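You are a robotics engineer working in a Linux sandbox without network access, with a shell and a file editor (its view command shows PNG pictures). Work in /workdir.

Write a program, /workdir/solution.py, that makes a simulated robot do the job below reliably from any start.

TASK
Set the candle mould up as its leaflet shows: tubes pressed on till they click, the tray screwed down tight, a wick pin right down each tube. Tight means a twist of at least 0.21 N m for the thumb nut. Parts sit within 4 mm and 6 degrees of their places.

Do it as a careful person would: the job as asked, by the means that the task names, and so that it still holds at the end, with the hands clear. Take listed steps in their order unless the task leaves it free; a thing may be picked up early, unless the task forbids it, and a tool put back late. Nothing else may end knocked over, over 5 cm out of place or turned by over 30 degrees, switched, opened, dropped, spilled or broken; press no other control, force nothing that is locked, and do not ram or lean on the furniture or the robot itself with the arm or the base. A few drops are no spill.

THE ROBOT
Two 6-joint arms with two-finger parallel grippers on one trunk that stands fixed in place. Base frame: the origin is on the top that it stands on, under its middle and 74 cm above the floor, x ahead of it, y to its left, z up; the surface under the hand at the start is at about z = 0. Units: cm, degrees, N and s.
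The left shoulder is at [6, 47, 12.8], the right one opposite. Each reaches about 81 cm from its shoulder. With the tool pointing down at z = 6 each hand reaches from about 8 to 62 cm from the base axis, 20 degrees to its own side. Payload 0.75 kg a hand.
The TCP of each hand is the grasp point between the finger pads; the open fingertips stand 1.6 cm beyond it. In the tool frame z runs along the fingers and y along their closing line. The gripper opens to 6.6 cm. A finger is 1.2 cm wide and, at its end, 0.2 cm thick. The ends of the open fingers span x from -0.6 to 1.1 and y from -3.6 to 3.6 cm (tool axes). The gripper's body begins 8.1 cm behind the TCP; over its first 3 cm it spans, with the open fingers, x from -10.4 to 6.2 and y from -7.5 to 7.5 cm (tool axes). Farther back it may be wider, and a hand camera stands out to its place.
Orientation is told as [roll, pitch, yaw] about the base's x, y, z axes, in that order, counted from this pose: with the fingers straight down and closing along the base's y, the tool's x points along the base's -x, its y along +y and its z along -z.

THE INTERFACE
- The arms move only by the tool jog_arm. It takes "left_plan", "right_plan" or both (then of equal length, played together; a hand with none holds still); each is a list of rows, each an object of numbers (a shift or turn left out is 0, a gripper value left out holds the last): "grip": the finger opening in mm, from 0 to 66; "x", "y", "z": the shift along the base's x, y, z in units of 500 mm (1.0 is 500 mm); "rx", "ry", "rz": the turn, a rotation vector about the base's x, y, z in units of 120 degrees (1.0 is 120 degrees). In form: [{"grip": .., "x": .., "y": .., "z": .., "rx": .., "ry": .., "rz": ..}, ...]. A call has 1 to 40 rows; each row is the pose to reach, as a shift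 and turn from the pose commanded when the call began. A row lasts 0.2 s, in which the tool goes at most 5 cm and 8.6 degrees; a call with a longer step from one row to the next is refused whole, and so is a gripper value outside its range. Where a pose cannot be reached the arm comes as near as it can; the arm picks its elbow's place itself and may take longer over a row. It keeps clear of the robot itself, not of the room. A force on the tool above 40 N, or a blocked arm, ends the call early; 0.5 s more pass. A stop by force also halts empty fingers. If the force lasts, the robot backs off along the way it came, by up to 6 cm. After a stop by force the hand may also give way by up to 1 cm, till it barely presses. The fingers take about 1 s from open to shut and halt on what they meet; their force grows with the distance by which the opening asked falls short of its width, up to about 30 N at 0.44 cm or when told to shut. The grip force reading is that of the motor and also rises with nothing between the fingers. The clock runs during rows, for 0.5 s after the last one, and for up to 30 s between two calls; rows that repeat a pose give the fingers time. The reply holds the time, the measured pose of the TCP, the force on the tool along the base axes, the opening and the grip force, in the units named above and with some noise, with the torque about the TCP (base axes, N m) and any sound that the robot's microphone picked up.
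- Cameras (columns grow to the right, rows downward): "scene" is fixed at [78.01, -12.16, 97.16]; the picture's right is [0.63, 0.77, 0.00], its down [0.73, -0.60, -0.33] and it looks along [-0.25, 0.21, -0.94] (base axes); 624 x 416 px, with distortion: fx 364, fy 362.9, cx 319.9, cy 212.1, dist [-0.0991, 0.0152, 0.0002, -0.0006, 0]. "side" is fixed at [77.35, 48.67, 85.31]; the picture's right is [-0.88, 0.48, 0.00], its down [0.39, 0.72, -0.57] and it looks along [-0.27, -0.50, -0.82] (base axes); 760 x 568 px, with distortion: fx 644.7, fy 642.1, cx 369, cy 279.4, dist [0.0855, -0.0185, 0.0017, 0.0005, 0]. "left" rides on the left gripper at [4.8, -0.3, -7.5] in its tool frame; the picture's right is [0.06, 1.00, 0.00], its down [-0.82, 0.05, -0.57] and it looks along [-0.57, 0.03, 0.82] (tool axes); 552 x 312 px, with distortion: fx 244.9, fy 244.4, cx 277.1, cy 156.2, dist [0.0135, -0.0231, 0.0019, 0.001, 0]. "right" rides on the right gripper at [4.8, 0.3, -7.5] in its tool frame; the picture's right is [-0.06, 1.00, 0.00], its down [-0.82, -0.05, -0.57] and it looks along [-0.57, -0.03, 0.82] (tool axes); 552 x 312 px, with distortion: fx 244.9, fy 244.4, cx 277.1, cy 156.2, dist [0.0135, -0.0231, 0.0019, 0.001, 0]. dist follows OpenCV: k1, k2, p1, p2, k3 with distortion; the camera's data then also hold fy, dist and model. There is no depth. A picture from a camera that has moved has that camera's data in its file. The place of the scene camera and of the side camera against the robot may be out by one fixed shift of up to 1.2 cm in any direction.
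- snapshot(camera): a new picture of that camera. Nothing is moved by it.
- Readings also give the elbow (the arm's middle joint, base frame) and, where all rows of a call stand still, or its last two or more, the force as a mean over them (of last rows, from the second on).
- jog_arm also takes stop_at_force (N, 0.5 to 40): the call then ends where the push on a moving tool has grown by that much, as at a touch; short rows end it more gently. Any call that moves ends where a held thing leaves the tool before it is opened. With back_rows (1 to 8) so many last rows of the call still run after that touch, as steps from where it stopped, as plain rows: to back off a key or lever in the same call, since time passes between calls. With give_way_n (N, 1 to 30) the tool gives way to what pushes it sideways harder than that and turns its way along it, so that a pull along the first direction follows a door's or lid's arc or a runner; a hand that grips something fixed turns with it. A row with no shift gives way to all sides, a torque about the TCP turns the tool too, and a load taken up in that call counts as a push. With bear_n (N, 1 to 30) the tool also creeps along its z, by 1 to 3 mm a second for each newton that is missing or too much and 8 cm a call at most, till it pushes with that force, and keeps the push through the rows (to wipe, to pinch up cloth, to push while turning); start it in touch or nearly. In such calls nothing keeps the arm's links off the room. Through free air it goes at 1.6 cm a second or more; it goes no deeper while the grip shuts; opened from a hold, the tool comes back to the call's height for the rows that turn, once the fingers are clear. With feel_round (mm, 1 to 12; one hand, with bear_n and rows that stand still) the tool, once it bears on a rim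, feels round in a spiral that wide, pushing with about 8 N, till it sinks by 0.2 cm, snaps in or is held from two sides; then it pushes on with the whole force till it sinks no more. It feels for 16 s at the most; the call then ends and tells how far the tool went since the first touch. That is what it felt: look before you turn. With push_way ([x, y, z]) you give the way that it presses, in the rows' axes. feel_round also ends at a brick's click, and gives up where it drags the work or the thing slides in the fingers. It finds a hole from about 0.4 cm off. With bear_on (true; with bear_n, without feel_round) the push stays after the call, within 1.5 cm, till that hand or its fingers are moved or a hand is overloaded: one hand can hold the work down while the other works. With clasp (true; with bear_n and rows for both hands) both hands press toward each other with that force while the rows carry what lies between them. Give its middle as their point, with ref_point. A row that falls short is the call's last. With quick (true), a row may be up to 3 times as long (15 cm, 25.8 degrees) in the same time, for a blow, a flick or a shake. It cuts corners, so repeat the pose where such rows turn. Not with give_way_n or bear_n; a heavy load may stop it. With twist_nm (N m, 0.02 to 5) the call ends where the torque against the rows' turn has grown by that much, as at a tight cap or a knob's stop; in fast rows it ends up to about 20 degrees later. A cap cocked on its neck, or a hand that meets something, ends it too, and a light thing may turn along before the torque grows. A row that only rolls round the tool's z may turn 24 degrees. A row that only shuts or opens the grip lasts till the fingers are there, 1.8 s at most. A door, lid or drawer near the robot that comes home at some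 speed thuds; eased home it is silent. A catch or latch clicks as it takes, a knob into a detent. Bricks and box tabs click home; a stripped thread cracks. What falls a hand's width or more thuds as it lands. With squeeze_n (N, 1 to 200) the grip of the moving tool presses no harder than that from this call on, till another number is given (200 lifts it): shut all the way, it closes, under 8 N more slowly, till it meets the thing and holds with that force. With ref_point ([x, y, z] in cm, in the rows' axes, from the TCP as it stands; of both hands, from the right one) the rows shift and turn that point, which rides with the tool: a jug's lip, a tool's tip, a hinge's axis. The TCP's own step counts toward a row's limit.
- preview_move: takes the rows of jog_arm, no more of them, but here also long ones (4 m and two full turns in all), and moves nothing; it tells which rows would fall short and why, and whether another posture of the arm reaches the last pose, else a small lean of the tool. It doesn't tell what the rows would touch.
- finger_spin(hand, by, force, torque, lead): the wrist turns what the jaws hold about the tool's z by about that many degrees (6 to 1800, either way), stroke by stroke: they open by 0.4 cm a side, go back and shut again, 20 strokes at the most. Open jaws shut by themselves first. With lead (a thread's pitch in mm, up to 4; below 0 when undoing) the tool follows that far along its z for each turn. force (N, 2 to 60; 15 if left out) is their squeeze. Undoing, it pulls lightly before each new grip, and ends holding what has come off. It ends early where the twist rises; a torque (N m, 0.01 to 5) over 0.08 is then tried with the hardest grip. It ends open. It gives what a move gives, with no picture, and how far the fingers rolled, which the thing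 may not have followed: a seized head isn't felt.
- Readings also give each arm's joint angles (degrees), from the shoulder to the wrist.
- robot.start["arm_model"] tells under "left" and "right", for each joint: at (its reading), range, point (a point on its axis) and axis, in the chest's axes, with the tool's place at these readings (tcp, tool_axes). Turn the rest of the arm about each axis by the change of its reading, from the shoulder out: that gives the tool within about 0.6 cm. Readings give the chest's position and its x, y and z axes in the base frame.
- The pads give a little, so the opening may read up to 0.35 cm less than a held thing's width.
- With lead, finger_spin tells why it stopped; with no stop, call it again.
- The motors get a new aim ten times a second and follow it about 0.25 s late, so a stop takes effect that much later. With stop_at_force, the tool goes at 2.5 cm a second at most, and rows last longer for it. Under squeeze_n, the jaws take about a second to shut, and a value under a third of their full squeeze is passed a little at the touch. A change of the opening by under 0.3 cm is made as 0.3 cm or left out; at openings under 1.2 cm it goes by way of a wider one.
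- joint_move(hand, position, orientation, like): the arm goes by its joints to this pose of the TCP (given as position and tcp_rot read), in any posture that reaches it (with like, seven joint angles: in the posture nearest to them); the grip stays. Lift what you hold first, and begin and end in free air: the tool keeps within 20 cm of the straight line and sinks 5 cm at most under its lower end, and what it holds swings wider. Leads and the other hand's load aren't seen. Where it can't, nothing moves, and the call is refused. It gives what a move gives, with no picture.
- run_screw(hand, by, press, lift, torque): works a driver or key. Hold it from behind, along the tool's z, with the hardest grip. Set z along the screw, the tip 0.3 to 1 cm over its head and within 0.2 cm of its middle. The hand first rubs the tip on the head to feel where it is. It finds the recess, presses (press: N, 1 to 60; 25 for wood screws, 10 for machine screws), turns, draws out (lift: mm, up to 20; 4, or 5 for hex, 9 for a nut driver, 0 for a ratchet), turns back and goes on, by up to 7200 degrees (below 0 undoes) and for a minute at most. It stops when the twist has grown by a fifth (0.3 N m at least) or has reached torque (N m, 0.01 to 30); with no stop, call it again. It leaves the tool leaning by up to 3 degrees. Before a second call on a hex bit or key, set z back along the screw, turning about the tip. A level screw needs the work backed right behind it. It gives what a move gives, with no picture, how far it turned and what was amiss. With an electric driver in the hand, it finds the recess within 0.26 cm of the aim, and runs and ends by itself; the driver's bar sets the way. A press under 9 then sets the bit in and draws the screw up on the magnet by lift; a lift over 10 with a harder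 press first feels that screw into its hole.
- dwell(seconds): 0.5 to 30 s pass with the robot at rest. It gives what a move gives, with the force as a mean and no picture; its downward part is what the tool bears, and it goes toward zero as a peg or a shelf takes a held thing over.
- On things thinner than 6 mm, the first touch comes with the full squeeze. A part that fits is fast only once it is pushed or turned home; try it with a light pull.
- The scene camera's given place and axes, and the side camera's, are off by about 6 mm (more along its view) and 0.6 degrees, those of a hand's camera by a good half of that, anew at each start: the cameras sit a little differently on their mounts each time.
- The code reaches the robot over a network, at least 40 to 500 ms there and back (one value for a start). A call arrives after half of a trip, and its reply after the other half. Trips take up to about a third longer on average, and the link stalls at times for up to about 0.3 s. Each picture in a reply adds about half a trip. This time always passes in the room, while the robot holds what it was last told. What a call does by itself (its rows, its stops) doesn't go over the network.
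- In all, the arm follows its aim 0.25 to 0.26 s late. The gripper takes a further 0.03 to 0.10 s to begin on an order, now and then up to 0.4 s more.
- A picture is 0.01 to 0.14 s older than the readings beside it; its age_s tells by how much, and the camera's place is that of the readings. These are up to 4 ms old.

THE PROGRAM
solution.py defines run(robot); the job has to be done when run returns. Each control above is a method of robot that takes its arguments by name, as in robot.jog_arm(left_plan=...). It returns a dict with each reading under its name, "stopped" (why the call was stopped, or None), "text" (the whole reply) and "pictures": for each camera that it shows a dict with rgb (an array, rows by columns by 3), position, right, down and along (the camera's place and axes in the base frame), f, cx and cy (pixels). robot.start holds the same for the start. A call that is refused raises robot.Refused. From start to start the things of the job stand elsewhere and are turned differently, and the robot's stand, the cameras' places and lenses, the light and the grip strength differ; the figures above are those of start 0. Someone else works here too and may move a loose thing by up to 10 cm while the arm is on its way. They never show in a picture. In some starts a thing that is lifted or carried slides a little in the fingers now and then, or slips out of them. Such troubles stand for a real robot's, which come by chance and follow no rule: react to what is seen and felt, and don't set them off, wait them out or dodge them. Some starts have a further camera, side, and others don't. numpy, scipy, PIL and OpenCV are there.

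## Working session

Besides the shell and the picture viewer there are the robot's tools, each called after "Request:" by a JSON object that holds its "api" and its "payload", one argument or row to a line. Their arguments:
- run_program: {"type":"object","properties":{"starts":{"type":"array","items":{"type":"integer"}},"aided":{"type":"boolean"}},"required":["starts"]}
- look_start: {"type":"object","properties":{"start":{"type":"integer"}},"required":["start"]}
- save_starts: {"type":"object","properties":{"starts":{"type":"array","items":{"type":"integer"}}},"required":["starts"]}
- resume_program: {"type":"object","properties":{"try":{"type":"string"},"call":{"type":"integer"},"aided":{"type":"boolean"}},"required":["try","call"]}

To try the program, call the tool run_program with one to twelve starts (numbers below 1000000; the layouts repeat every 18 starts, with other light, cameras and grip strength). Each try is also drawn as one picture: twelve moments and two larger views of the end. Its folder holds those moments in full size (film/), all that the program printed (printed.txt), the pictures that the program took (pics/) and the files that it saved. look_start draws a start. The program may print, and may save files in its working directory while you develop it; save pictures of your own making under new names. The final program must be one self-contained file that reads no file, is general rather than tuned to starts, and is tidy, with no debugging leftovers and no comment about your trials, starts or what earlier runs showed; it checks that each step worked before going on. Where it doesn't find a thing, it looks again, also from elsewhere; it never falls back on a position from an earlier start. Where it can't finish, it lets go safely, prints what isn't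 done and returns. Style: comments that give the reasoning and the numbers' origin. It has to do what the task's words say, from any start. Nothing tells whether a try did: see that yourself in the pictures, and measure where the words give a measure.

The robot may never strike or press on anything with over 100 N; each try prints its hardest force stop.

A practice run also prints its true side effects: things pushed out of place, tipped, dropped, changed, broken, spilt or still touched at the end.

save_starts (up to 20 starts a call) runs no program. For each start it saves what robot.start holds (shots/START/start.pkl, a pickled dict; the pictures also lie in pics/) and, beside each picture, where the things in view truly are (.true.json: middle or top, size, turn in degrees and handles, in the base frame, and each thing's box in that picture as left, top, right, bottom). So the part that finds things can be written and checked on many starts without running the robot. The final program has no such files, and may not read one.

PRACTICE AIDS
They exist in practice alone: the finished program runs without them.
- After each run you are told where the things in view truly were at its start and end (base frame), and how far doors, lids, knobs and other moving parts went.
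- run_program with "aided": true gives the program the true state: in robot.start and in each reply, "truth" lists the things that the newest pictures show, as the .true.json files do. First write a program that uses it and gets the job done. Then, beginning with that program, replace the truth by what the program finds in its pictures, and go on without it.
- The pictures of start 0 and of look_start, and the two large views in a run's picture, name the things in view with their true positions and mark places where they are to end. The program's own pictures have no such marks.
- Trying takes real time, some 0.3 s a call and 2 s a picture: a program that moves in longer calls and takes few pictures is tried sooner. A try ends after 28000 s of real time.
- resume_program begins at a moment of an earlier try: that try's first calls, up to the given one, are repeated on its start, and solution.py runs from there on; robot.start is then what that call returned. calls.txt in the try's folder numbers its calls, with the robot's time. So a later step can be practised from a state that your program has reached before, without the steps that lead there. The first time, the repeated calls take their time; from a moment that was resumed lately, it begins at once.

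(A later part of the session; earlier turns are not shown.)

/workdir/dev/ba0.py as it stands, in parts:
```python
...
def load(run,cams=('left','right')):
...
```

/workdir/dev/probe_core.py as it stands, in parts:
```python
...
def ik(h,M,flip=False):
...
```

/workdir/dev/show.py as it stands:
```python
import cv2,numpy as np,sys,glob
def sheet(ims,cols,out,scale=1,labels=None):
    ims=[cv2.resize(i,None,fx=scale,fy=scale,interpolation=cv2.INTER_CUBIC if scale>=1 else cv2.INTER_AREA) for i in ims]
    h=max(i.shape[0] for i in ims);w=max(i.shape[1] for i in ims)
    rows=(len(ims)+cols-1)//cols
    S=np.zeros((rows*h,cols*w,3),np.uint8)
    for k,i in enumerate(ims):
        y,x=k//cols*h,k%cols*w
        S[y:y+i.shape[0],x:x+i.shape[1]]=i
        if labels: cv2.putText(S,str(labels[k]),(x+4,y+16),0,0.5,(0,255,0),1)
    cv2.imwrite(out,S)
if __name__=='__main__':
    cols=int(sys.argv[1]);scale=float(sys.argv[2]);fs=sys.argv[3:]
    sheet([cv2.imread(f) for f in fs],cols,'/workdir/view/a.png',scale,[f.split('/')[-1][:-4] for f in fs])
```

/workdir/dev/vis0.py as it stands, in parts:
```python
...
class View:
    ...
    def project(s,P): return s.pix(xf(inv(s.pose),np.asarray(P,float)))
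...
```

Request:
{"api": "run_program", "payload": {
  "starts": [0]
}}

```text
start 0: the program ran to its end; ended at 163 s after 197 calls; force stops 0; side effects: none; picture: runs/006_start0/film.png
truly, at the start (base frame, cm): candle mould foot middle [41.3, 5.1, 6.6], turned 88.0 degrees; pouring tray middle [55.4, 4.7, 0.8], turned 81.0 degrees; wick pin middle [41.2, 27.4, 6.9], turned 76.0 degrees; wick pin middle [42.3, 31.7, 6.9], turned 76.0 degrees; wick pin middle [43.3, 35.9, 6.9], turned 76.0 degrees; wick pin middle [44.4, 40.2, 6.9], turned 76.0 degrees; slim mould tube middle [52.3, -23.0, 2.3], turned 12.0 degrees; stout mould tube middle [54.3, -16.7, 5.7], turned 99.0 degrees; stout mould tube middle [48.0, -30.6, 3.0], turned 87.0 degrees; slim mould tube middle [42.7, -12.9, 1.4], turned 99.0 degrees; thumb nut middle [46.9, 23.8, 1.7], turned -101.0 degrees; thumb nut middle [48.9, 36.8, 1.7], turned -84.0 degrees; candle mould leaflet middle [19.3, 10.2, 13.3], turned 90.0 degrees; tube board middle [50.5, -21.9, 1.3], turned 99.0 degrees; wick pin board middle [47.2, 32.6, 2.7], turned 76.0 degrees
truly, at the end (base frame, cm): candle mould foot middle [41.3, 5.1, 6.6], turned 88.0 degrees; pouring tray middle [55.4, 4.7, 0.8], turned 81.0 degrees; wick pin middle [41.2, 27.4, 6.9], turned 76.0 degrees; wick pin middle [42.3, 31.7, 6.9], turned 76.0 degrees; wick pin middle [43.3, 35.9, 6.9], turned 76.0 degrees; wick pin middle [44.4, 40.2, 6.9], turned 76.0 degrees; slim mould tube middle [52.3, -23.0, 2.3], turned 12.0 degrees; stout mould tube middle [54.3, -16.7, 5.7], turned 99.0 degrees; stout mould tube middle [48.0, -30.6, 3.0], turned 87.0 degrees; slim mould tube middle [42.7, -12.9, 1.4], turned 99.0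 degrees; thumb nut middle [46.9, 23.8, 1.7], turned -101.0 degrees; thumb nut middle [48.9, 36.8, 1.7], turned -84.0 degrees; wick pin board middle [47.2, 32.6, 2.7], turned 76.0 degrees; tube board middle [50.5, -21.9, 1.3], turned 99.0 degrees; candle mould leaflet middle [19.3, 10.2, 13.3], turned 90.0 degrees
[ 38.37   6.64  89.24 -11.23  34.94  14.65]
```

```bash
cd /workdir/dev; cat > t4.py <<'EOF'
from probe_core import *
import glob
out=pickle.load(open(sorted(glob.glob('../runs/*/out.pkl'))[-1],'rb'))
M=out[0][1]; q0=ik('left',M)
for tag in ('jm','zero','back'):
    for o in out:
        if o[0]==tag: print(tag,o[2][:3,3]-o[1][:3,3],ik('left',o[2])-ik('left',o[1]),o[3],o[4])
for ax in range(3):
    s=[o for o in out if o[0]=='ax%d'%ax]; print('ax',ax,np.array([o[2][ax,3]-M[ax,3] for o in s]))
for j in range(3):
    s=[o for o in out if o[0]=='j%d'%j]; print('j',j,np.array([ik('left',o[2])[j]-q0[j] for o in s]))
EOF
python3 t4.py
```

```text
jm [ 0.01  0.23 -0.32] [-0.25  0.12  0.05  0.4   0.59 -0.27] [0.4, 0.0, 5.4] 3.9
jm [ 0.28 -0.06 -1.52] [-0.14  1.56 -0.11  0.15  0.46  0.01] [9.0, -6.8, 4.6] 160.9
jm [ 0.27 -0.06 -1.53] [-0.13  1.55 -0.07  0.13  0.44  0.04] [8.6, -5.5, 4.9] 161.7
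jm [ 0.26 -0.06 -1.54] [-0.12  1.53 -0.04  0.11  0.42  0.06] [8.8, -6.7, 3.6] 162.5
jm [ 0.25 -0.05 -1.55] [-0.12  1.51  0.02  0.11  0.39  0.06] [9.2, -6.0, 2.7] 163.3
zero [-0.01  0.14 -0.41] [-0.08  0.22  0.09 -0.01  0.51 -0.07] [0.1, 1.6, 5.1] 4.7
zero [-0.02  0.14 -0.44] [-0.07  0.21  0.16 -0.04  0.45 -0.04] [-1.4, 3.0, 4.0] 5.5
zero [-0.02  0.13 -0.46] [-0.06  0.23  0.17 -0.07  0.42 -0.  ] [-1.7, 2.7, 3.4] 6.3
zero [-0.03  0.14 -0.47] [-0.06  0.2   0.23 -0.07  0.4   0.  ] [-2.1, 1.7, 3.8] 7.1
zero [-0.03  0.13 -0.49] [-0.05  0.22  0.24 -0.09  0.37  0.03] [-1.6, 1.5, 3.2] 7.9
back [ 0.27  0.   -1.73] [-0.21  1.6   0.14  0.24  0.35 -0.08] [11.3, -7.9, 4.8] 154.1
back [ 0.3  -0.02 -1.59] [-0.2   1.59 -0.07  0.26  0.47 -0.11] [9.6, -7.0, 5.3] 155.3
back [ 0.26 -0.07 -1.6 ] [-0.11  1.6  -0.06  0.14  0.47  0.05] [9.6, -6.6, 4.9] 156.5
back [ 0.29  0.05 -1.67] [-0.27  1.52  0.18  0.29  0.28 -0.17] [11.3, -7.2, 5.2] 157.7
back [ 0.34 -0.04 -1.46] [-0.21  1.57 -0.19  0.21  0.42 -0.09] [9.3, -6.3, 5.2] 158.9
back [ 0.33 -0.05 -1.4 ] [-0.24  1.54 -0.27  0.44  0.49 -0.31] [9.6, -5.6, 4.7] 160.1
ax 0 [-0.03 -0.01  0.    0.03  0.03  0.08  0.1   0.13  0.15  0.27  0.28  0.34  0.36  0.47  0.58  0.6   0.61  0.61  0.62  0.61  0.61  0.56  0.55  0.53
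  0.52  0.47  0.39  0.35  0.34  0.27]
ax 1 [-0.07 -0.03 -0.02 -0.02 -0.01  0.    0.02  0.17  0.18  0.19  0.29  0.3   0.32  0.44  0.45  0.46  0.46  0.47  0.48  0.47  0.46  0.46  0.39  0.33
  0.32  0.31  0.25  0.24  0.16  0.12]
ax 2 [-1.59 -1.45 -1.43 -1.41 -1.26 -1.25 -1.22 -1.18 -1.14 -1.1  -1.05 -0.95 -0.87 -0.84 -0.8  -0.76 -0.71 -0.7  -0.7  -0.71 -0.7  -0.72 -0.73 -0.75
 -0.85 -0.91 -0.94 -0.96 -1.05 -1.07]
j 0 [-0.02 -0.02  0.1   0.11  0.12  0.13  0.14  0.15  0.33  0.34  0.43  0.52  0.55  0.54  0.54  0.55  0.55  0.57  0.59  0.53  0.54  0.55  0.56  0.54
  0.47  0.45  0.33  0.14  0.13  0.  ]
j 1 [0.92 0.92 0.95 0.96 0.95 0.99 1.16 1.43 1.44 1.62 1.94 2.04 2.16 2.23 2.49 2.51 2.5  2.52 2.55 2.54 2.53 2.53 2.53 2.52 2.51 2.5  2.45 2.49 2.46
 2.36]
j 2 [0.31 0.33 0.6  0.62 0.63 0.7  0.78 0.83 1.   1.12 1.33 1.37 1.38 1.38 1.57 1.54 1.57 1.63 1.58 1.45 1.37 1.33 1.01 1.07 0.96 0.86 0.79 0.83 0.91
 0.84]
```

```bash
mkdir -p /workdir/src; cd /workdir/src; cat > a_geom.py <<'EOF'
"""Set the candle mould up: tubes, tray, thumb nuts, wick pins, in the leaflet's order."""
import itertools
import math

import cv2
import numpy as np
from scipy.spatial.transform import Rotation

# ---------------------------------------------------------------------------------------------
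# Geometry. Lengths are in cm, angles in degrees, poses are 4x4 matrices. Small corrections are
# 6-vectors: a shift, then a rotation vector in radians.
# ---------------------------------------------------------------------------------------------
UP = np.array([0.0, 0.0, 1.0])
DEG = math.pi / 180


def rot_x(a):
    c, s = math.cos(a * DEG), math.sin(a * DEG)
    return np.array([[1, 0, 0], [0, c, -s], [0, s, c]])


def rot_y(a):
    c, s = math.cos(a * DEG), math.sin(a * DEG)
    return np.array([[c, 0, s], [0, 1, 0], [-s, 0, c]])


def rot_z(a):
    c, s = math.cos(a * DEG), math.sin(a * DEG)
    return np.array([[c, -s, 0], [s, c, 0], [0, 0, 1]])


def turn(vector):
    return cv2.Rodrigues(np.array(vector, float))[0]


def turn_vector(rotation):
    return Rotation.from_matrix(rotation).as_rotvec()


def pose(rotation=None, place=(0, 0, 0)):
    m = np.eye(4)
    m[:3, 3] = place
    if rotation is not None:
        m[:3, :3] = rotation
    return m


def inverse(m):
    return pose(m[:3, :3].T, -m[:3, :3].T @ m[:3, 3])


def apply(m, points):
    return np.asarray(points, float) @ m[:3, :3].T + m[:3, 3]


def shifted(m, by):
    return pose(m[:3, :3], m[:3, 3] + by)


def nudge(v):
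    return pose(turn(v[3:]), v[:3])


def norm(v):
    return float(np.linalg.norm(v))


def unit(v):
    return np.asarray(v, float) / max(norm(v), 1e-9)


def heading(v):
    return math.degrees(math.atan2(v[1], v[0]))


def wrap(a):
    return (a + 180) % 360 - 180


def angle_between(a, b):
    return math.degrees(math.acos(np.clip(unit(a) @ unit(b), -1, 1)))


def swing(a, b):
    """The smallest rotation that takes direction a to direction b."""
    return turn(unit(np.cross(a, b)) * angle_between(a, b) * DEG)


def blend(a, b, t):
    """The pose a fraction t of the straight way from a to b."""
    by = turn(turn_vector(b[:3, :3] @ a[:3, :3].T) * t)
    return pose(by @ a[:3, :3], a[:3, 3] + t * (b[:3, 3] - a[:3, 3]))


def apart(a, b):
    """Distance and angle between two poses."""
    cosine = (np.trace(a[:3, :3].T @ b[:3, :3]) - 1) / 2
    return norm(a[:3, 3] - b[:3, 3]), math.degrees(math.acos(np.clip(cosine, -1, 1)))


def twists(m):
    """6x6: what a small correction in frame m does, as a shift and turn about the origin."""
    r = m[:3, :3]
    return np.block([[r, np.cross(m[:3, 3], r.T).T], [np.zeros((3, 3)), r]])


# ---------------------------------------------------------------------------------------------
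# Kinematics. The lengths are those of robot.start["arm_model"] with all joints wound back to
# zero; the third of its seven joints has no travel and is left out.
# ---------------------------------------------------------------------------------------------
DOWN = np.diag([-1.0, 1.0, -1.0])  # the tool's axes at roll, pitch, yaw = 0
UPPER_ARM = np.array([5.955, 0.0, 30.0])
FOREARM, WRIST_TO_TCP = 30.0, 19.97
REAL_JOINTS = [0, 1, 3, 4, 5, 6]


def leaning(azimuth, tilt, roll=0):
    """Tool axes with the fingers `tilt` off straight down, toward `azimuth`. At roll 0 the
    camera is on the lower side and looks outward, at roll 180 it is on top and looks down."""
    return rot_z(azimuth) @ rot_y(-tilt) @ DOWN @ rot_z(roll)


class Kinematics:
    def __init__(self, model, chest):
        self.shoulder = np.array(chest) + model["point"][1]
        self.sense = round(model["axis"][0][2])  # the left arm's rolling joints are mirrored
        self.limits = np.array(model["range"])[REAL_JOINTS]

    def links(self, q):
        """The tool's pose, the elbow, the wrist and the six joints' axes."""
        waist = rot_z(self.sense * q[0])
        upper = waist @ rot_y(q[1])
        fore = upper @ rot_y(q[2])
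        rolled = fore @ rot_z(self.sense * q[3])
        tool = rolled @ rot_y(q[4]) @ rot_z(self.sense * q[5])
        elbow = self.shoulder + upper @ UPPER_ARM
        wrist = elbow + fore[:, 2] * FOREARM
        axes = (self.sense * UP, waist[:, 1], waist[:, 1], self.sense * fore[:, 2], rolled[:, 1],
                self.sense * tool[:, 2])
        return pose(tool, wrist + tool[:, 2] * WRIST_TO_TCP), elbow, wrist, axes

    def forward(self, q):
        return self.links(q)[0]

    def joint_twists(self, q):
        """6x6: the shift and turn about the origin for a radian of each joint."""
        _, elbow, wrist, axes = self.links(q)
        points = np.array([self.shoulder, self.shoulder, elbow, wrist, wrist, wrist])
        return np.vstack([np.cross(points, axes).T, np.transpose(axes)])

    def solutions(self, m):
        """Both wrist postures for a pose, elbow up and limits aside; none if it is too far."""
        w = m[:3, 3] - m[:3, 2] * WRIST_TO_TCP - self.shoulder
        upper, crook = math.hypot(UPPER_ARM[0], UPPER_ARM[2]), heading(UPPER_ARM[::-2])
        cosine = (w @ w - upper ** 2 - FOREARM ** 2) / (2 * upper * FOREARM)
        if abs(cosine) > 1:
            return []
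        bend = math.acos(cosine)
        rise = (math.atan2(math.hypot(w[0], w[1]), w[2])
                - math.atan2(FOREARM * math.sin(bend), upper + FOREARM * cosine))
        waist, shoulder, elbow = heading(w), rise / DEG - crook, bend / DEG + crook
        n = (rot_z(waist) @ rot_y(shoulder + elbow)).T @ m[:3, :3]
        roll, pitch = heading(n[:, 2]), math.acos(max(-1, min(1, n[2, 2]))) / DEG
        spin = heading((-n[2, 0], n[2, 1]))
        s = self.sense
        return [np.array([s * waist, shoulder, elbow, s * wrap(roll + flip), sign * pitch,
                          s * wrap(spin + flip)]) for flip, sign in ((0, 1), (180, -1))]

    def near(self, m, q):
        """The joints for a pose that go on from q without a jump, or None."""
        found = [q + wrap(s - q) for s in self.solutions(m)]
        return min(found, key=lambda s: np.abs(s - q).max()) if found else None

    def leeway(self, q):
        """Degrees to the nearest joint limit or to the stretched elbow (at 11 degrees)."""
        return min((q - self.limits[:, 0]).min(), (self.limits[:, 1] - q).min(), q[2] - 11)
EOF
cat > b_shapes.py <<'EOF'


# ---------------------------------------------------------------------------------------------
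# Shapes: boxes and upright cylinders. They serve three ends: the edges that a picture should
# show, what hides them, and what the arms have to keep clear of.
# ---------------------------------------------------------------------------------------------
class Shape:
    STEP = 0.4  # between the points along an edge: 3 to 10 pixels in a hand camera

    def __init__(self):
        self.points, self.steps = np.zeros((0, 3)), np.zeros((0, 3))
        self.boxes, self.cylinders, self.outlined = [], [], []

    def _add(self, points, steps):
        self.points, self.steps = np.vstack([self.points, points]), np.vstack([self.steps, steps])

    def line(self, a, b, step=STEP):
        a, b = np.array(a, float), np.array(b, float)
        n = max(1, round(norm(b - a) / step))
        self._add(a + (np.arange(n)[:, None] + 0.5) / n * (b - a), np.tile((b - a) / n, (n, 1)))

    def ring(self, x, y, z, radius):
        n = max(10, round(2 * math.pi * radius / 0.3))
        a = np.arange(n) * 2 * math.pi / n
        out = np.c_[np.cos(a), np.sin(a), 0 * a] * radius
        self._add(out + (x, y, z), np.cross(UP, out) * 2 * math.pi / n)

    def outline(self, x0, x1, y0, y1, z):
        corners = [(x0, y0, z), (x1, y0, z), (x1, y1, z), (x0, y1, z)]
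        for a, b in zip(corners, corners[1:] + corners[:1]):
            self.line(a, b)

    def box(self, low, high, edges=True):
        self.boxes.append((np.array(low, float), np.array(high, float)))
        if edges:
            for z in (low[2], high[2]):
                self.outline(low[0], high[0], low[1], high[1], z)
            for x, y in itertools.product((low[0], high[0]), (low[1], high[1])):
                self.line((x, y, low[2]), (x, y, high[2]))

    def cylinder(self, x, y, z0, z1, radius, top_radius=None, rims=(True, True)):
        top_radius = top_radius or radius
        self.cylinders.append((x, y, z0, z1, min(radius, top_radius)))
        self.outlined.append((x, y, z0, z1, radius, top_radius))
        for wanted, z, r in zip(rims, (z0, z1), (radius, top_radius)):
            if wanted:
                self.ring(x, y, z, r)

    def edges(self, eye):
        """Points on the edges and the steps along them; a cylinder's outline follows the eye."""
        points, steps = [self.points], [self.steps]
        for x, y, z0, z1, r0, r1 in self.outlined:
            toward = math.atan2(eye[1] - y, eye[0] - x)
            aside = math.acos(r0 / max(r0, math.hypot(eye[0] - x, eye[1] - y)))
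            n = max(2, round((z1 - z0) / 0.3))
            t = (np.arange(n) + 0.5) / n
            r = r0 + (r1 - r0) * t
            for a in (toward + aside, toward - aside):
                points.append(np.c_[x + r * math.cos(a), y + r * math.sin(a), z0 + (z1 - z0) * t])
                steps.append(np.tile(UP * (z1 - z0) / n, (n, 1)))
        return np.vstack(points), np.vstack(steps)

    def hides(self, points, eye, grow):
        """Which points lie behind the shape, grown by `grow`, as seen from the eye."""
        d = eye - points
        d[np.abs(d) < 1e-9] = 1e-9
        hidden = np.zeros(len(points), bool)
        for low, high in self.boxes:
            a, b = (low - grow - points) / d, (high + grow - points) / d
            hidden |= np.minimum(a, b).max(1).clip(0) < np.maximum(a, b).min(1).clip(None, 1)
        flat = (d[:, :2] ** 2).sum(1)
        for x, y, z0, z1, r in self.cylinders:
            o = points[:, :2] - (x, y)
            middle = -(o * d[:, :2]).sum(1) / flat
            half = np.sqrt((middle ** 2 - ((o * o).sum(1) - (r + grow) ** 2) / flat).clip(0))
            a, b = (z0 - grow - points[:, 2]) / d[:, 2], (z1 + grow - points[:, 2]) / d[:, 2]
            hidden |= (np.maximum(middle - half, np.minimum(a, b)).clip(0)
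                       < np.minimum(middle + half, np.maximum(a, b)).clip(None, 1))
        return hidden

    def distance(self, points):
        """From each point to the shape; below 0 inside."""
        best = np.full(len(points), np.inf)
        gaps = [np.abs(points - (low + high) / 2) - (high - low) / 2 for low, high in self.boxes]
        gaps += [np.c_[np.hypot(points[:, 0] - x, points[:, 1] - y) - r,
                       np.abs(points[:, 2] - (z0 + z1) / 2) - (z1 - z0) / 2]
                 for x, y, z0, z1, r in self.cylinders]
        for gap in gaps:
            outside = np.sqrt((gap.clip(0) ** 2).sum(1))
            best = np.minimum(best, outside + gap.max(1).clip(None, 0))
        return best

    def balls(self):
        """The shape as rows of x, y, z, radius, for when it is carried."""
        rows = [np.c_[self.points[::3], np.full(len(self.points[::3]), 0.05)]]
        for x, y, z0, z1, r in self.cylinders:
            rows += [[x, y, z, r] for z in np.arange(z0 + r, z1 - r, max(r, 0.8))]
        return np.vstack(rows)

    def bounds(self):
        """The middle and radius of a ball that holds the shape."""
        ends = [c for box in self.boxes for c in box]
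        for x, y, z0, z1, r in self.cylinders:
            ends += [(x - r, y - r, z0), (x + r, y + r, z1)]
        low, high = np.min(ends or self.points, 0), np.max(ends or self.points, 0)
        return (low + high) / 2, norm(high - low) / 2


# The parts' sizes, measured by fitting these shapes to close pictures from the hand cameras.
# Long parts lie along their x; z is up and starts at the underside, but at a tube's middle.
PLATE_TOP, PLUG_TOP, POST_TOP, STUD_TOP = 1.4, 2.5, 11.0, 13.1
POST_X, STUD_RADIUS = 13.1, 0.39
SEATS = ((-7.86, "slim"), (-2.83, "stout"), (2.83, "stout"), (7.86, "slim"))
TUBE_RADIUS = {"slim": 1.4, "stout": 2.05}
TUBE_LENGTH, TUBE_WALL = 9.5, 0.22
TRAY_FLOOR, TRAY_HEIGHT, TRAY_WIDTH = 0.12, 1.6, 5.4
NUT_RADIUS, NUT_HEIGHT = 1.5, 1.6
PIN_LENGTH, PIN_HEAD, PIN_HEAD_RADIUS = 11.9, 2.1, 0.64
BOARD_TOP, PEG_TOP, BLOCK_TOP = 0.9, 2.5, 5.4
PEGS = ((4.5, -4.5, "stout"), (-4.5, 4.5, "stout"), (4.5, 4.5, "slim"), (-4.5, -4.5, "slim"))
PIN_HOLES = [(x, 4.5) for x in (-6.6, -2.2, 2.2, 6.6)]
LEAFLET_LEAN, LEAFLET_WIDTH, LEAFLET_HEIGHT = 36.0, 42.0, 32.8


def foot_shape():
    s = Shape()
    s.box((-14.5, -3.5, 0), (14.5, 3.5, PLATE_TOP))
    for x in (-POST_X, POST_X):
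        s.cylinder(x, 0, PLATE_TOP, POST_TOP, 0.7)
        s.cylinder(x, 0, POST_TOP, STUD_TOP, STUD_RADIUS, rims=(False, True))
    for x, kind in SEATS:
        s.cylinder(x, 0, PLATE_TOP, PLUG_TOP, TUBE_RADIUS[kind] - 0.3, TUBE_RADIUS[kind] - 0.42)
    return s


def tube_shape(kind):
    s = Shape()
    s.cylinder(0, 0, -TUBE_LENGTH / 2, TUBE_LENGTH / 2, TUBE_RADIUS[kind])
    for z in (-TUBE_LENGTH / 2, TUBE_LENGTH / 2):
        s.ring(0, 0, z, TUBE_RADIUS[kind] - TUBE_WALL)
    return s


def tray_shape():
    s, w = Shape(), TRAY_WIDTH / 2
    s.box((-14.6, -w, 0), (14.6, w, TRAY_FLOOR), edges=False)
    s.outline(-14.6, 14.6, -w, w, TRAY_FLOOR / 2)
    s.outline(-10.03, 10.03, 0.04 - w, w - 0.04, TRAY_HEIGHT)
    for side in (-1, 1):
        s.box((-10.07, side * (w - 0.06) - 0.06, 0), (10.07, side * (w - 0.06) + 0.06, TRAY_HEIGHT), False)
        s.box((side * 10.01 - 0.06, -w, 0), (side * 10.01 + 0.06, w, TRAY_HEIGHT), False)
        s.ring(side * POST_X, 0, TRAY_FLOOR, 0.48)
        for x, kind in SEATS:
            y, radius = (1.19, 0.6) if kind == "stout" else (0.81, 0.3)
            s.ring(x, side * y, TRAY_FLOOR, radius)
    for x, _ in SEATS:
        s.ring(x, 0, TRAY_FLOOR, 0.2)
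    return s


def nut_shape():
    s = Shape()
    s.cylinder(0, 0, -NUT_HEIGHT / 2, NUT_HEIGHT / 2, NUT_RADIUS)
    for z in (-NUT_HEIGHT / 2, NUT_HEIGHT / 2):
        s.ring(0, 0, z, 0.4)
    return s


def pin_shape():
    s = Shape()
    s.cylinder(0, 0, 0, PIN_LENGTH - PIN_HEAD, 0.15, rims=(False, False))
    s.cylinder(0, 0, PIN_LENGTH - PIN_HEAD, PIN_LENGTH, PIN_HEAD_RADIUS)
    return s


def tube_board_shape():
    s = Shape()
    s.box((-8.5, -8.5, 0), (8.5, 8.5, BOARD_TOP))
    for x, y, kind in PEGS:
        s.cylinder(x, y, BOARD_TOP, PEG_TOP, TUBE_RADIUS[kind] - 0.4)
    return s


def pin_board_shape():
    s = Shape()
    s.box((-9, -8, 0), (9, 8, BOARD_TOP))
    s.box((-8.4, 3, BOARD_TOP), (8.4, 6, BLOCK_TOP))
    return s


def leaflet_shape():
    """The sheet in its own x-z plane, its lower edge on x; the prop lies behind it, at +y."""
    s, w = Shape(), LEAFLET_WIDTH / 2
    s.box((-w, 0, 0), (w, 0.3, LEAFLET_HEIGHT), edges=False)
    corners = [(-w, 0, 0), (w, 0, 0), (w, 0, LEAFLET_HEIGHT), (-w, 0, LEAFLET_HEIGHT)]
    for a, b in zip(corners, corners[1:] + corners[:1]):
        s.line(a, b, step=1)
    return s


# The hand as balls (x, y, z, radius) in the tool's frame, from the sizes given for the gripper
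# and from side views of it. A finger's y counts outward from its gripping face.
FINGER_BALLS = np.array(
    [(x, 0.15, 1.45, 0.15) for x in (-0.45, 0.25, 0.95)]
    + [(x, 0.3, 0.6, 0.3) for x in (-0.3, 0.4, 1.1)]
    + [(-0.1, 0.55, -0.6, 0.5), (1.2, 0.55, -0.6, 0.5), (-0.4, 0.95, -2, 0.8), (1.3, 0.95, -2, 0.8),
       (-0.7, 1.45, -3.7, 1.2), (1.5, 1.45, -3.7, 1.2), (-1.1, 1.9, -5.8, 1.6), (1.5, 1.9, -5.8, 1.6)])
BODY_BALLS = np.array(
    [(x, y, -9.1, 1.4) for x in (-1, 1) for y in np.linspace(-6.4, 6.4, 7)]  # the rail
    + [(x, y, z, 1.8) for x, z in ((-8.9, -11.1), (-6.8, -12.1)) for y in (-1.1, 1.1)]  # housing
    + [(4.8, 0, -8.9, 1.5), (-4, 0, -13, 1.6)]  # the camera; the housing's bracket
    + [(-0.5, 0, -12.5, 3.3), (0, 0, -16, 3.4), (0, 0, -20, 3.8)])  # motor and wrist


def hand_balls(opening):
    finger = FINGER_BALLS + (0, opening / 2, 0, 0)
    return np.vstack([finger, finger * (1, -1, 1, 1), BODY_BALLS])
EOF
cd /workdir; python3 - <<'EOF'
import sys; sys.path.insert(0,'dev')
exec(open('src/a_geom.py').read()+open('src/b_shapes.py').read())
import pickle,json
from vis0 import View
from show import sheet
ims=[]
for s in (0,8,12,15):
    d=pickle.load(open(f'shots/{s}/start.pkl','rb'))
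    k=Kinematics(d['arm_model']['left'],d['chest position']); q=np.array(d['left_joint angles'])[REAL_JOINTS]
    print(k.forward(q)[:3,3],d['left_position'],k.solutions(k.forward(q))[0]-q)
    t=[t for t in json.load(open(f'shots/{s}/pics/000_scene.true.json'))['things'] if 'leaflet' in t['name']][0]
    M=pose(rot_z(t['yaw']),t['centre'][:2]+[0])@pose(rot_x(-LEAFLET_LEAN),(0,-9.65,0))
    v=View(d['pictures']['side']); im=v.rgb[...,::-1].copy()
    for u in v.project(apply(M,leaflet_shape().points)): cv2.circle(im,tuple(u.astype(int)),1,(0,255,0),-1)
    ims.append(im)
sheet(ims,2,'view/a.png',0.8)
EOF
```

```text
[31.9  15.41 26.16] [31.93, 15.4, 26.16] [-0. -0.  0.  0. -0. -0.]
[27.27 63.38 28.35] [27.31, 63.37, 28.36] [ 0.  0.  0. -0. -0.  0.]
[35.8  68.28 26.2 ] [35.79, 68.26, 26.17] [-0. -0.  0.  0.  0.  0.]
[32.54 14.   24.11] [32.55, 14.03, 24.11] [-0.  0.  0. -0. -0. -0.]
```

View /workdir/view/a.png

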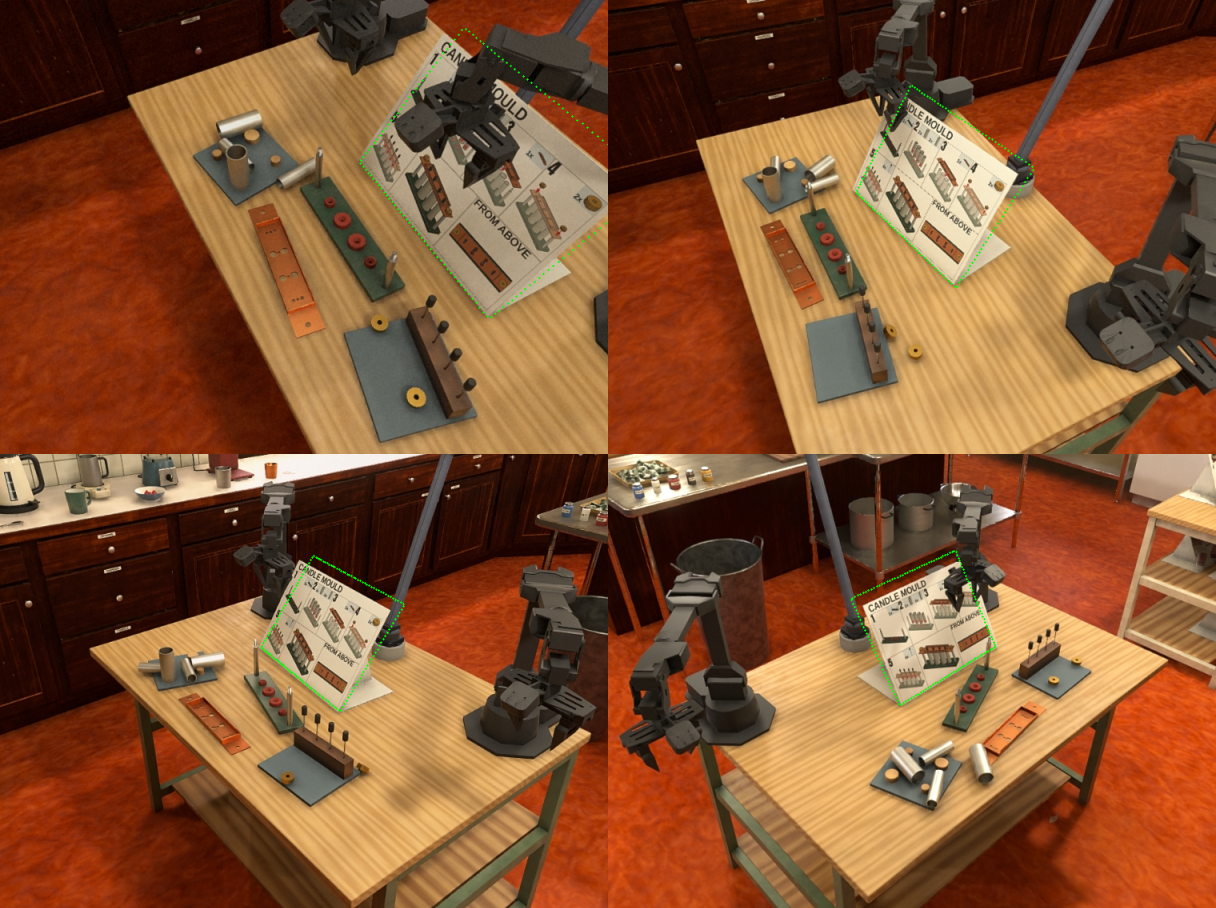

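```bash
cd /workdir; ls; ls src dev runs; cat src/a_geom.py
```

```text
dev
kin0.py
pics
runs
shots
solution.py
src
start0
view
dev:
005_start0.pkl
005_start11.pkl
ba0.py
crop.py
p1.py
p2.py
p3.py
p4.py
probe_core.py
show.py
t1.py
t2.py
t3.py
t4.py
vis0.py

runs:
002_start0
003_start0
004_start0
004_start17
004_start3
005_start0
005_start11
006_start0

src:
a_geom.py
b_shapes.py
"""Set the candle mould up: tubes, tray, thumb nuts, wick pins, in the leaflet's order."""
import itertools
import math

import cv2
import numpy as np
from scipy.spatial.transform import Rotation

# ---------------------------------------------------------------------------------------------
# Geometry. Lengths are in cm, angles in degrees, poses are 4x4 matrices. Small corrections are
# 6-vectors: a shift, then a rotation vector in radians.
# ---------------------------------------------------------------------------------------------
UP = np.array([0.0, 0.0, 1.0])
DEG = math.pi / 180


def rot_x(a):
    c, s = math.cos(a * DEG), math.sin(a * DEG)
    return np.array([[1, 0, 0], [0, c, -s], [0, s, c]])


def rot_y(a):
    c, s = math.cos(a * DEG), math.sin(a * DEG)
    return np.array([[c, 0, s], [0, 1, 0], [-s, 0, c]])


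def rot_z(a):
    c, s = math.cos(a * DEG), math.sin(a * DEG)
    return np.array([[c, -s, 0], [s, c, 0], [0, 0, 1]])


def turn(vector):
    return cv2.Rodrigues(np.array(vector, float))[0]


def turn_vector(rotation):
    return Rotation.from_matrix(rotation).as_rotvec()


def pose(rotation=None, place=(0, 0, 0)):
    m = np.eye(4)
    m[:3, 3] = place
    if rotation is not None:
        m[:3, :3] = rotation
    return m


def inverse(m):
    return pose(m[:3, :3].T, -m[:3, :3].T @ m[:3, 3])


def apply(m, points):
    return np.asarray(points, float) @ m[:3, :3].T + m[:3, 3]


def shifted(m, by):
    return pose(m[:3, :3], m[:3, 3] + by)


def nudge(v):
    return pose(turn(v[3:]), v[:3])


def norm(v):
    return float(np.linalg.norm(v))


def unit(v):
    return np.asarray(v, float) / max(norm(v), 1e-9)


def heading(v):
    return math.degrees(math.atan2(v[1], v[0]))


def wrap(a):
    return (a + 180) % 360 - 180


def angle_between(a, b):
    return math.degrees(math.acos(np.clip(unit(a) @ unit(b), -1, 1)))


def swing(a, b):
    """The smallest rotation that takes direction a to direction b."""
    return turn(unit(np.cross(a, b)) * angle_between(a, b) * DEG)


def blend(a, b, t):
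    """The pose a fraction t of the straight way from a to b."""
    by = turn(turn_vector(b[:3, :3] @ a[:3, :3].T) * t)
    return pose(by @ a[:3, :3], a[:3, 3] + t * (b[:3, 3] - a[:3, 3]))


def apart(a, b):
    """Distance and angle between two poses."""
    cosine = (np.trace(a[:3, :3].T @ b[:3, :3]) - 1) / 2
    return norm(a[:3, 3] - b[:3, 3]), math.degrees(math.acos(np.clip(cosine, -1, 1)))


def twists(m):
    """6x6: what a small correction in frame m does, as a shift and turn about the origin."""
    r = m[:3, :3]
    return np.block([[r, np.cross(m[:3, 3], r.T).T], [np.zeros((3, 3)), r]])


# ---------------------------------------------------------------------------------------------
# Kinematics. The lengths are those of robot.start["arm_model"] with all joints wound back to
# zero; the third of its seven joints has no travel and is left out.
# ---------------------------------------------------------------------------------------------
DOWN = np.diag([-1.0, 1.0, -1.0])  # the tool's axes at roll, pitch, yaw = 0
UPPER_ARM = np.array([5.955, 0.0, 30.0])
FOREARM, WRIST_TO_TCP = 30.0, 19.97
REAL_JOINTS = [0, 1, 3, 4, 5, 6]


def leaning(azimuth, tilt, roll=0):
    """Tool axes with the fingers `tilt` off straight down, toward `azimuth`. At roll 0 the
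    camera is on the lower side and looks outward, at roll 180 it is on top and looks down."""
    return rot_z(azimuth) @ rot_y(-tilt) @ DOWN @ rot_z(roll)


class Kinematics:
    def __init__(self, model, chest):
        self.shoulder = np.array(chest) + model["point"][1]
        self.sense = round(model["axis"][0][2])  # the left arm's rolling joints are mirrored
        self.limits = np.array(model["range"])[REAL_JOINTS]

    def links(self, q):
        """The tool's pose, the elbow, the wrist and the six joints' axes."""
        waist = rot_z(self.sense * q[0])
        upper = waist @ rot_y(q[1])
        fore = upper @ rot_y(q[2])
        rolled = fore @ rot_z(self.sense * q[3])
        tool = rolled @ rot_y(q[4]) @ rot_z(self.sense * q[5])
        elbow = self.shoulder + upper @ UPPER_ARM
        wrist = elbow + fore[:, 2] * FOREARM
        axes = (self.sense * UP, waist[:, 1], waist[:, 1], self.sense * fore[:, 2], rolled[:, 1],
                self.sense * tool[:, 2])
        return pose(tool, wrist + tool[:, 2] * WRIST_TO_TCP), elbow, wrist, axes

    def forward(self, q):
        return self.links(q)[0]

    def joint_twists(self, q):
        """6x6: the shift and turn about the origin for a radian of each joint."""
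        _, elbow, wrist, axes = self.links(q)
        points = np.array([self.shoulder, self.shoulder, elbow, wrist, wrist, wrist])
        return np.vstack([np.cross(points, axes).T, np.transpose(axes)])

    def solutions(self, m):
        """Both wrist postures for a pose, elbow up and limits aside; none if it is too far."""
        w = m[:3, 3] - m[:3, 2] * WRIST_TO_TCP - self.shoulder
        upper, crook = math.hypot(UPPER_ARM[0], UPPER_ARM[2]), heading(UPPER_ARM[::-2])
        cosine = (w @ w - upper ** 2 - FOREARM ** 2) / (2 * upper * FOREARM)
        if abs(cosine) > 1:
            return []
        bend = math.acos(cosine)
        rise = (math.atan2(math.hypot(w[0], w[1]), w[2])
                - math.atan2(FOREARM * math.sin(bend), upper + FOREARM * cosine))
        waist, shoulder, elbow = heading(w), rise / DEG - crook, bend / DEG + crook
        n = (rot_z(waist) @ rot_y(shoulder + elbow)).T @ m[:3, :3]
        roll, pitch = heading(n[:, 2]), math.acos(max(-1, min(1, n[2, 2]))) / DEG
        spin = heading((-n[2, 0], n[2, 1]))
        s = self.sense
        return [np.array([s * waist, shoulder, elbow, s * wrap(roll + flip), sign * pitch,
                          s * wrap(spin + flip)]) for flip, sign in ((0, 1), (180, -1))]

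    def near(self, m, q):
        """The joints for a pose that go on from q without a jump, or None."""
        found = [q + wrap(s - q) for s in self.solutions(m)]
        return min(found, key=lambda s: np.abs(s - q).max()) if found else None

    def leeway(self, q):
        """Degrees to the nearest joint limit or to the stretched elbow (at 11 degrees)."""
        return min((q - self.limits[:, 0]).min(), (self.limits[:, 1] - q).min(), q[2] - 11)
```

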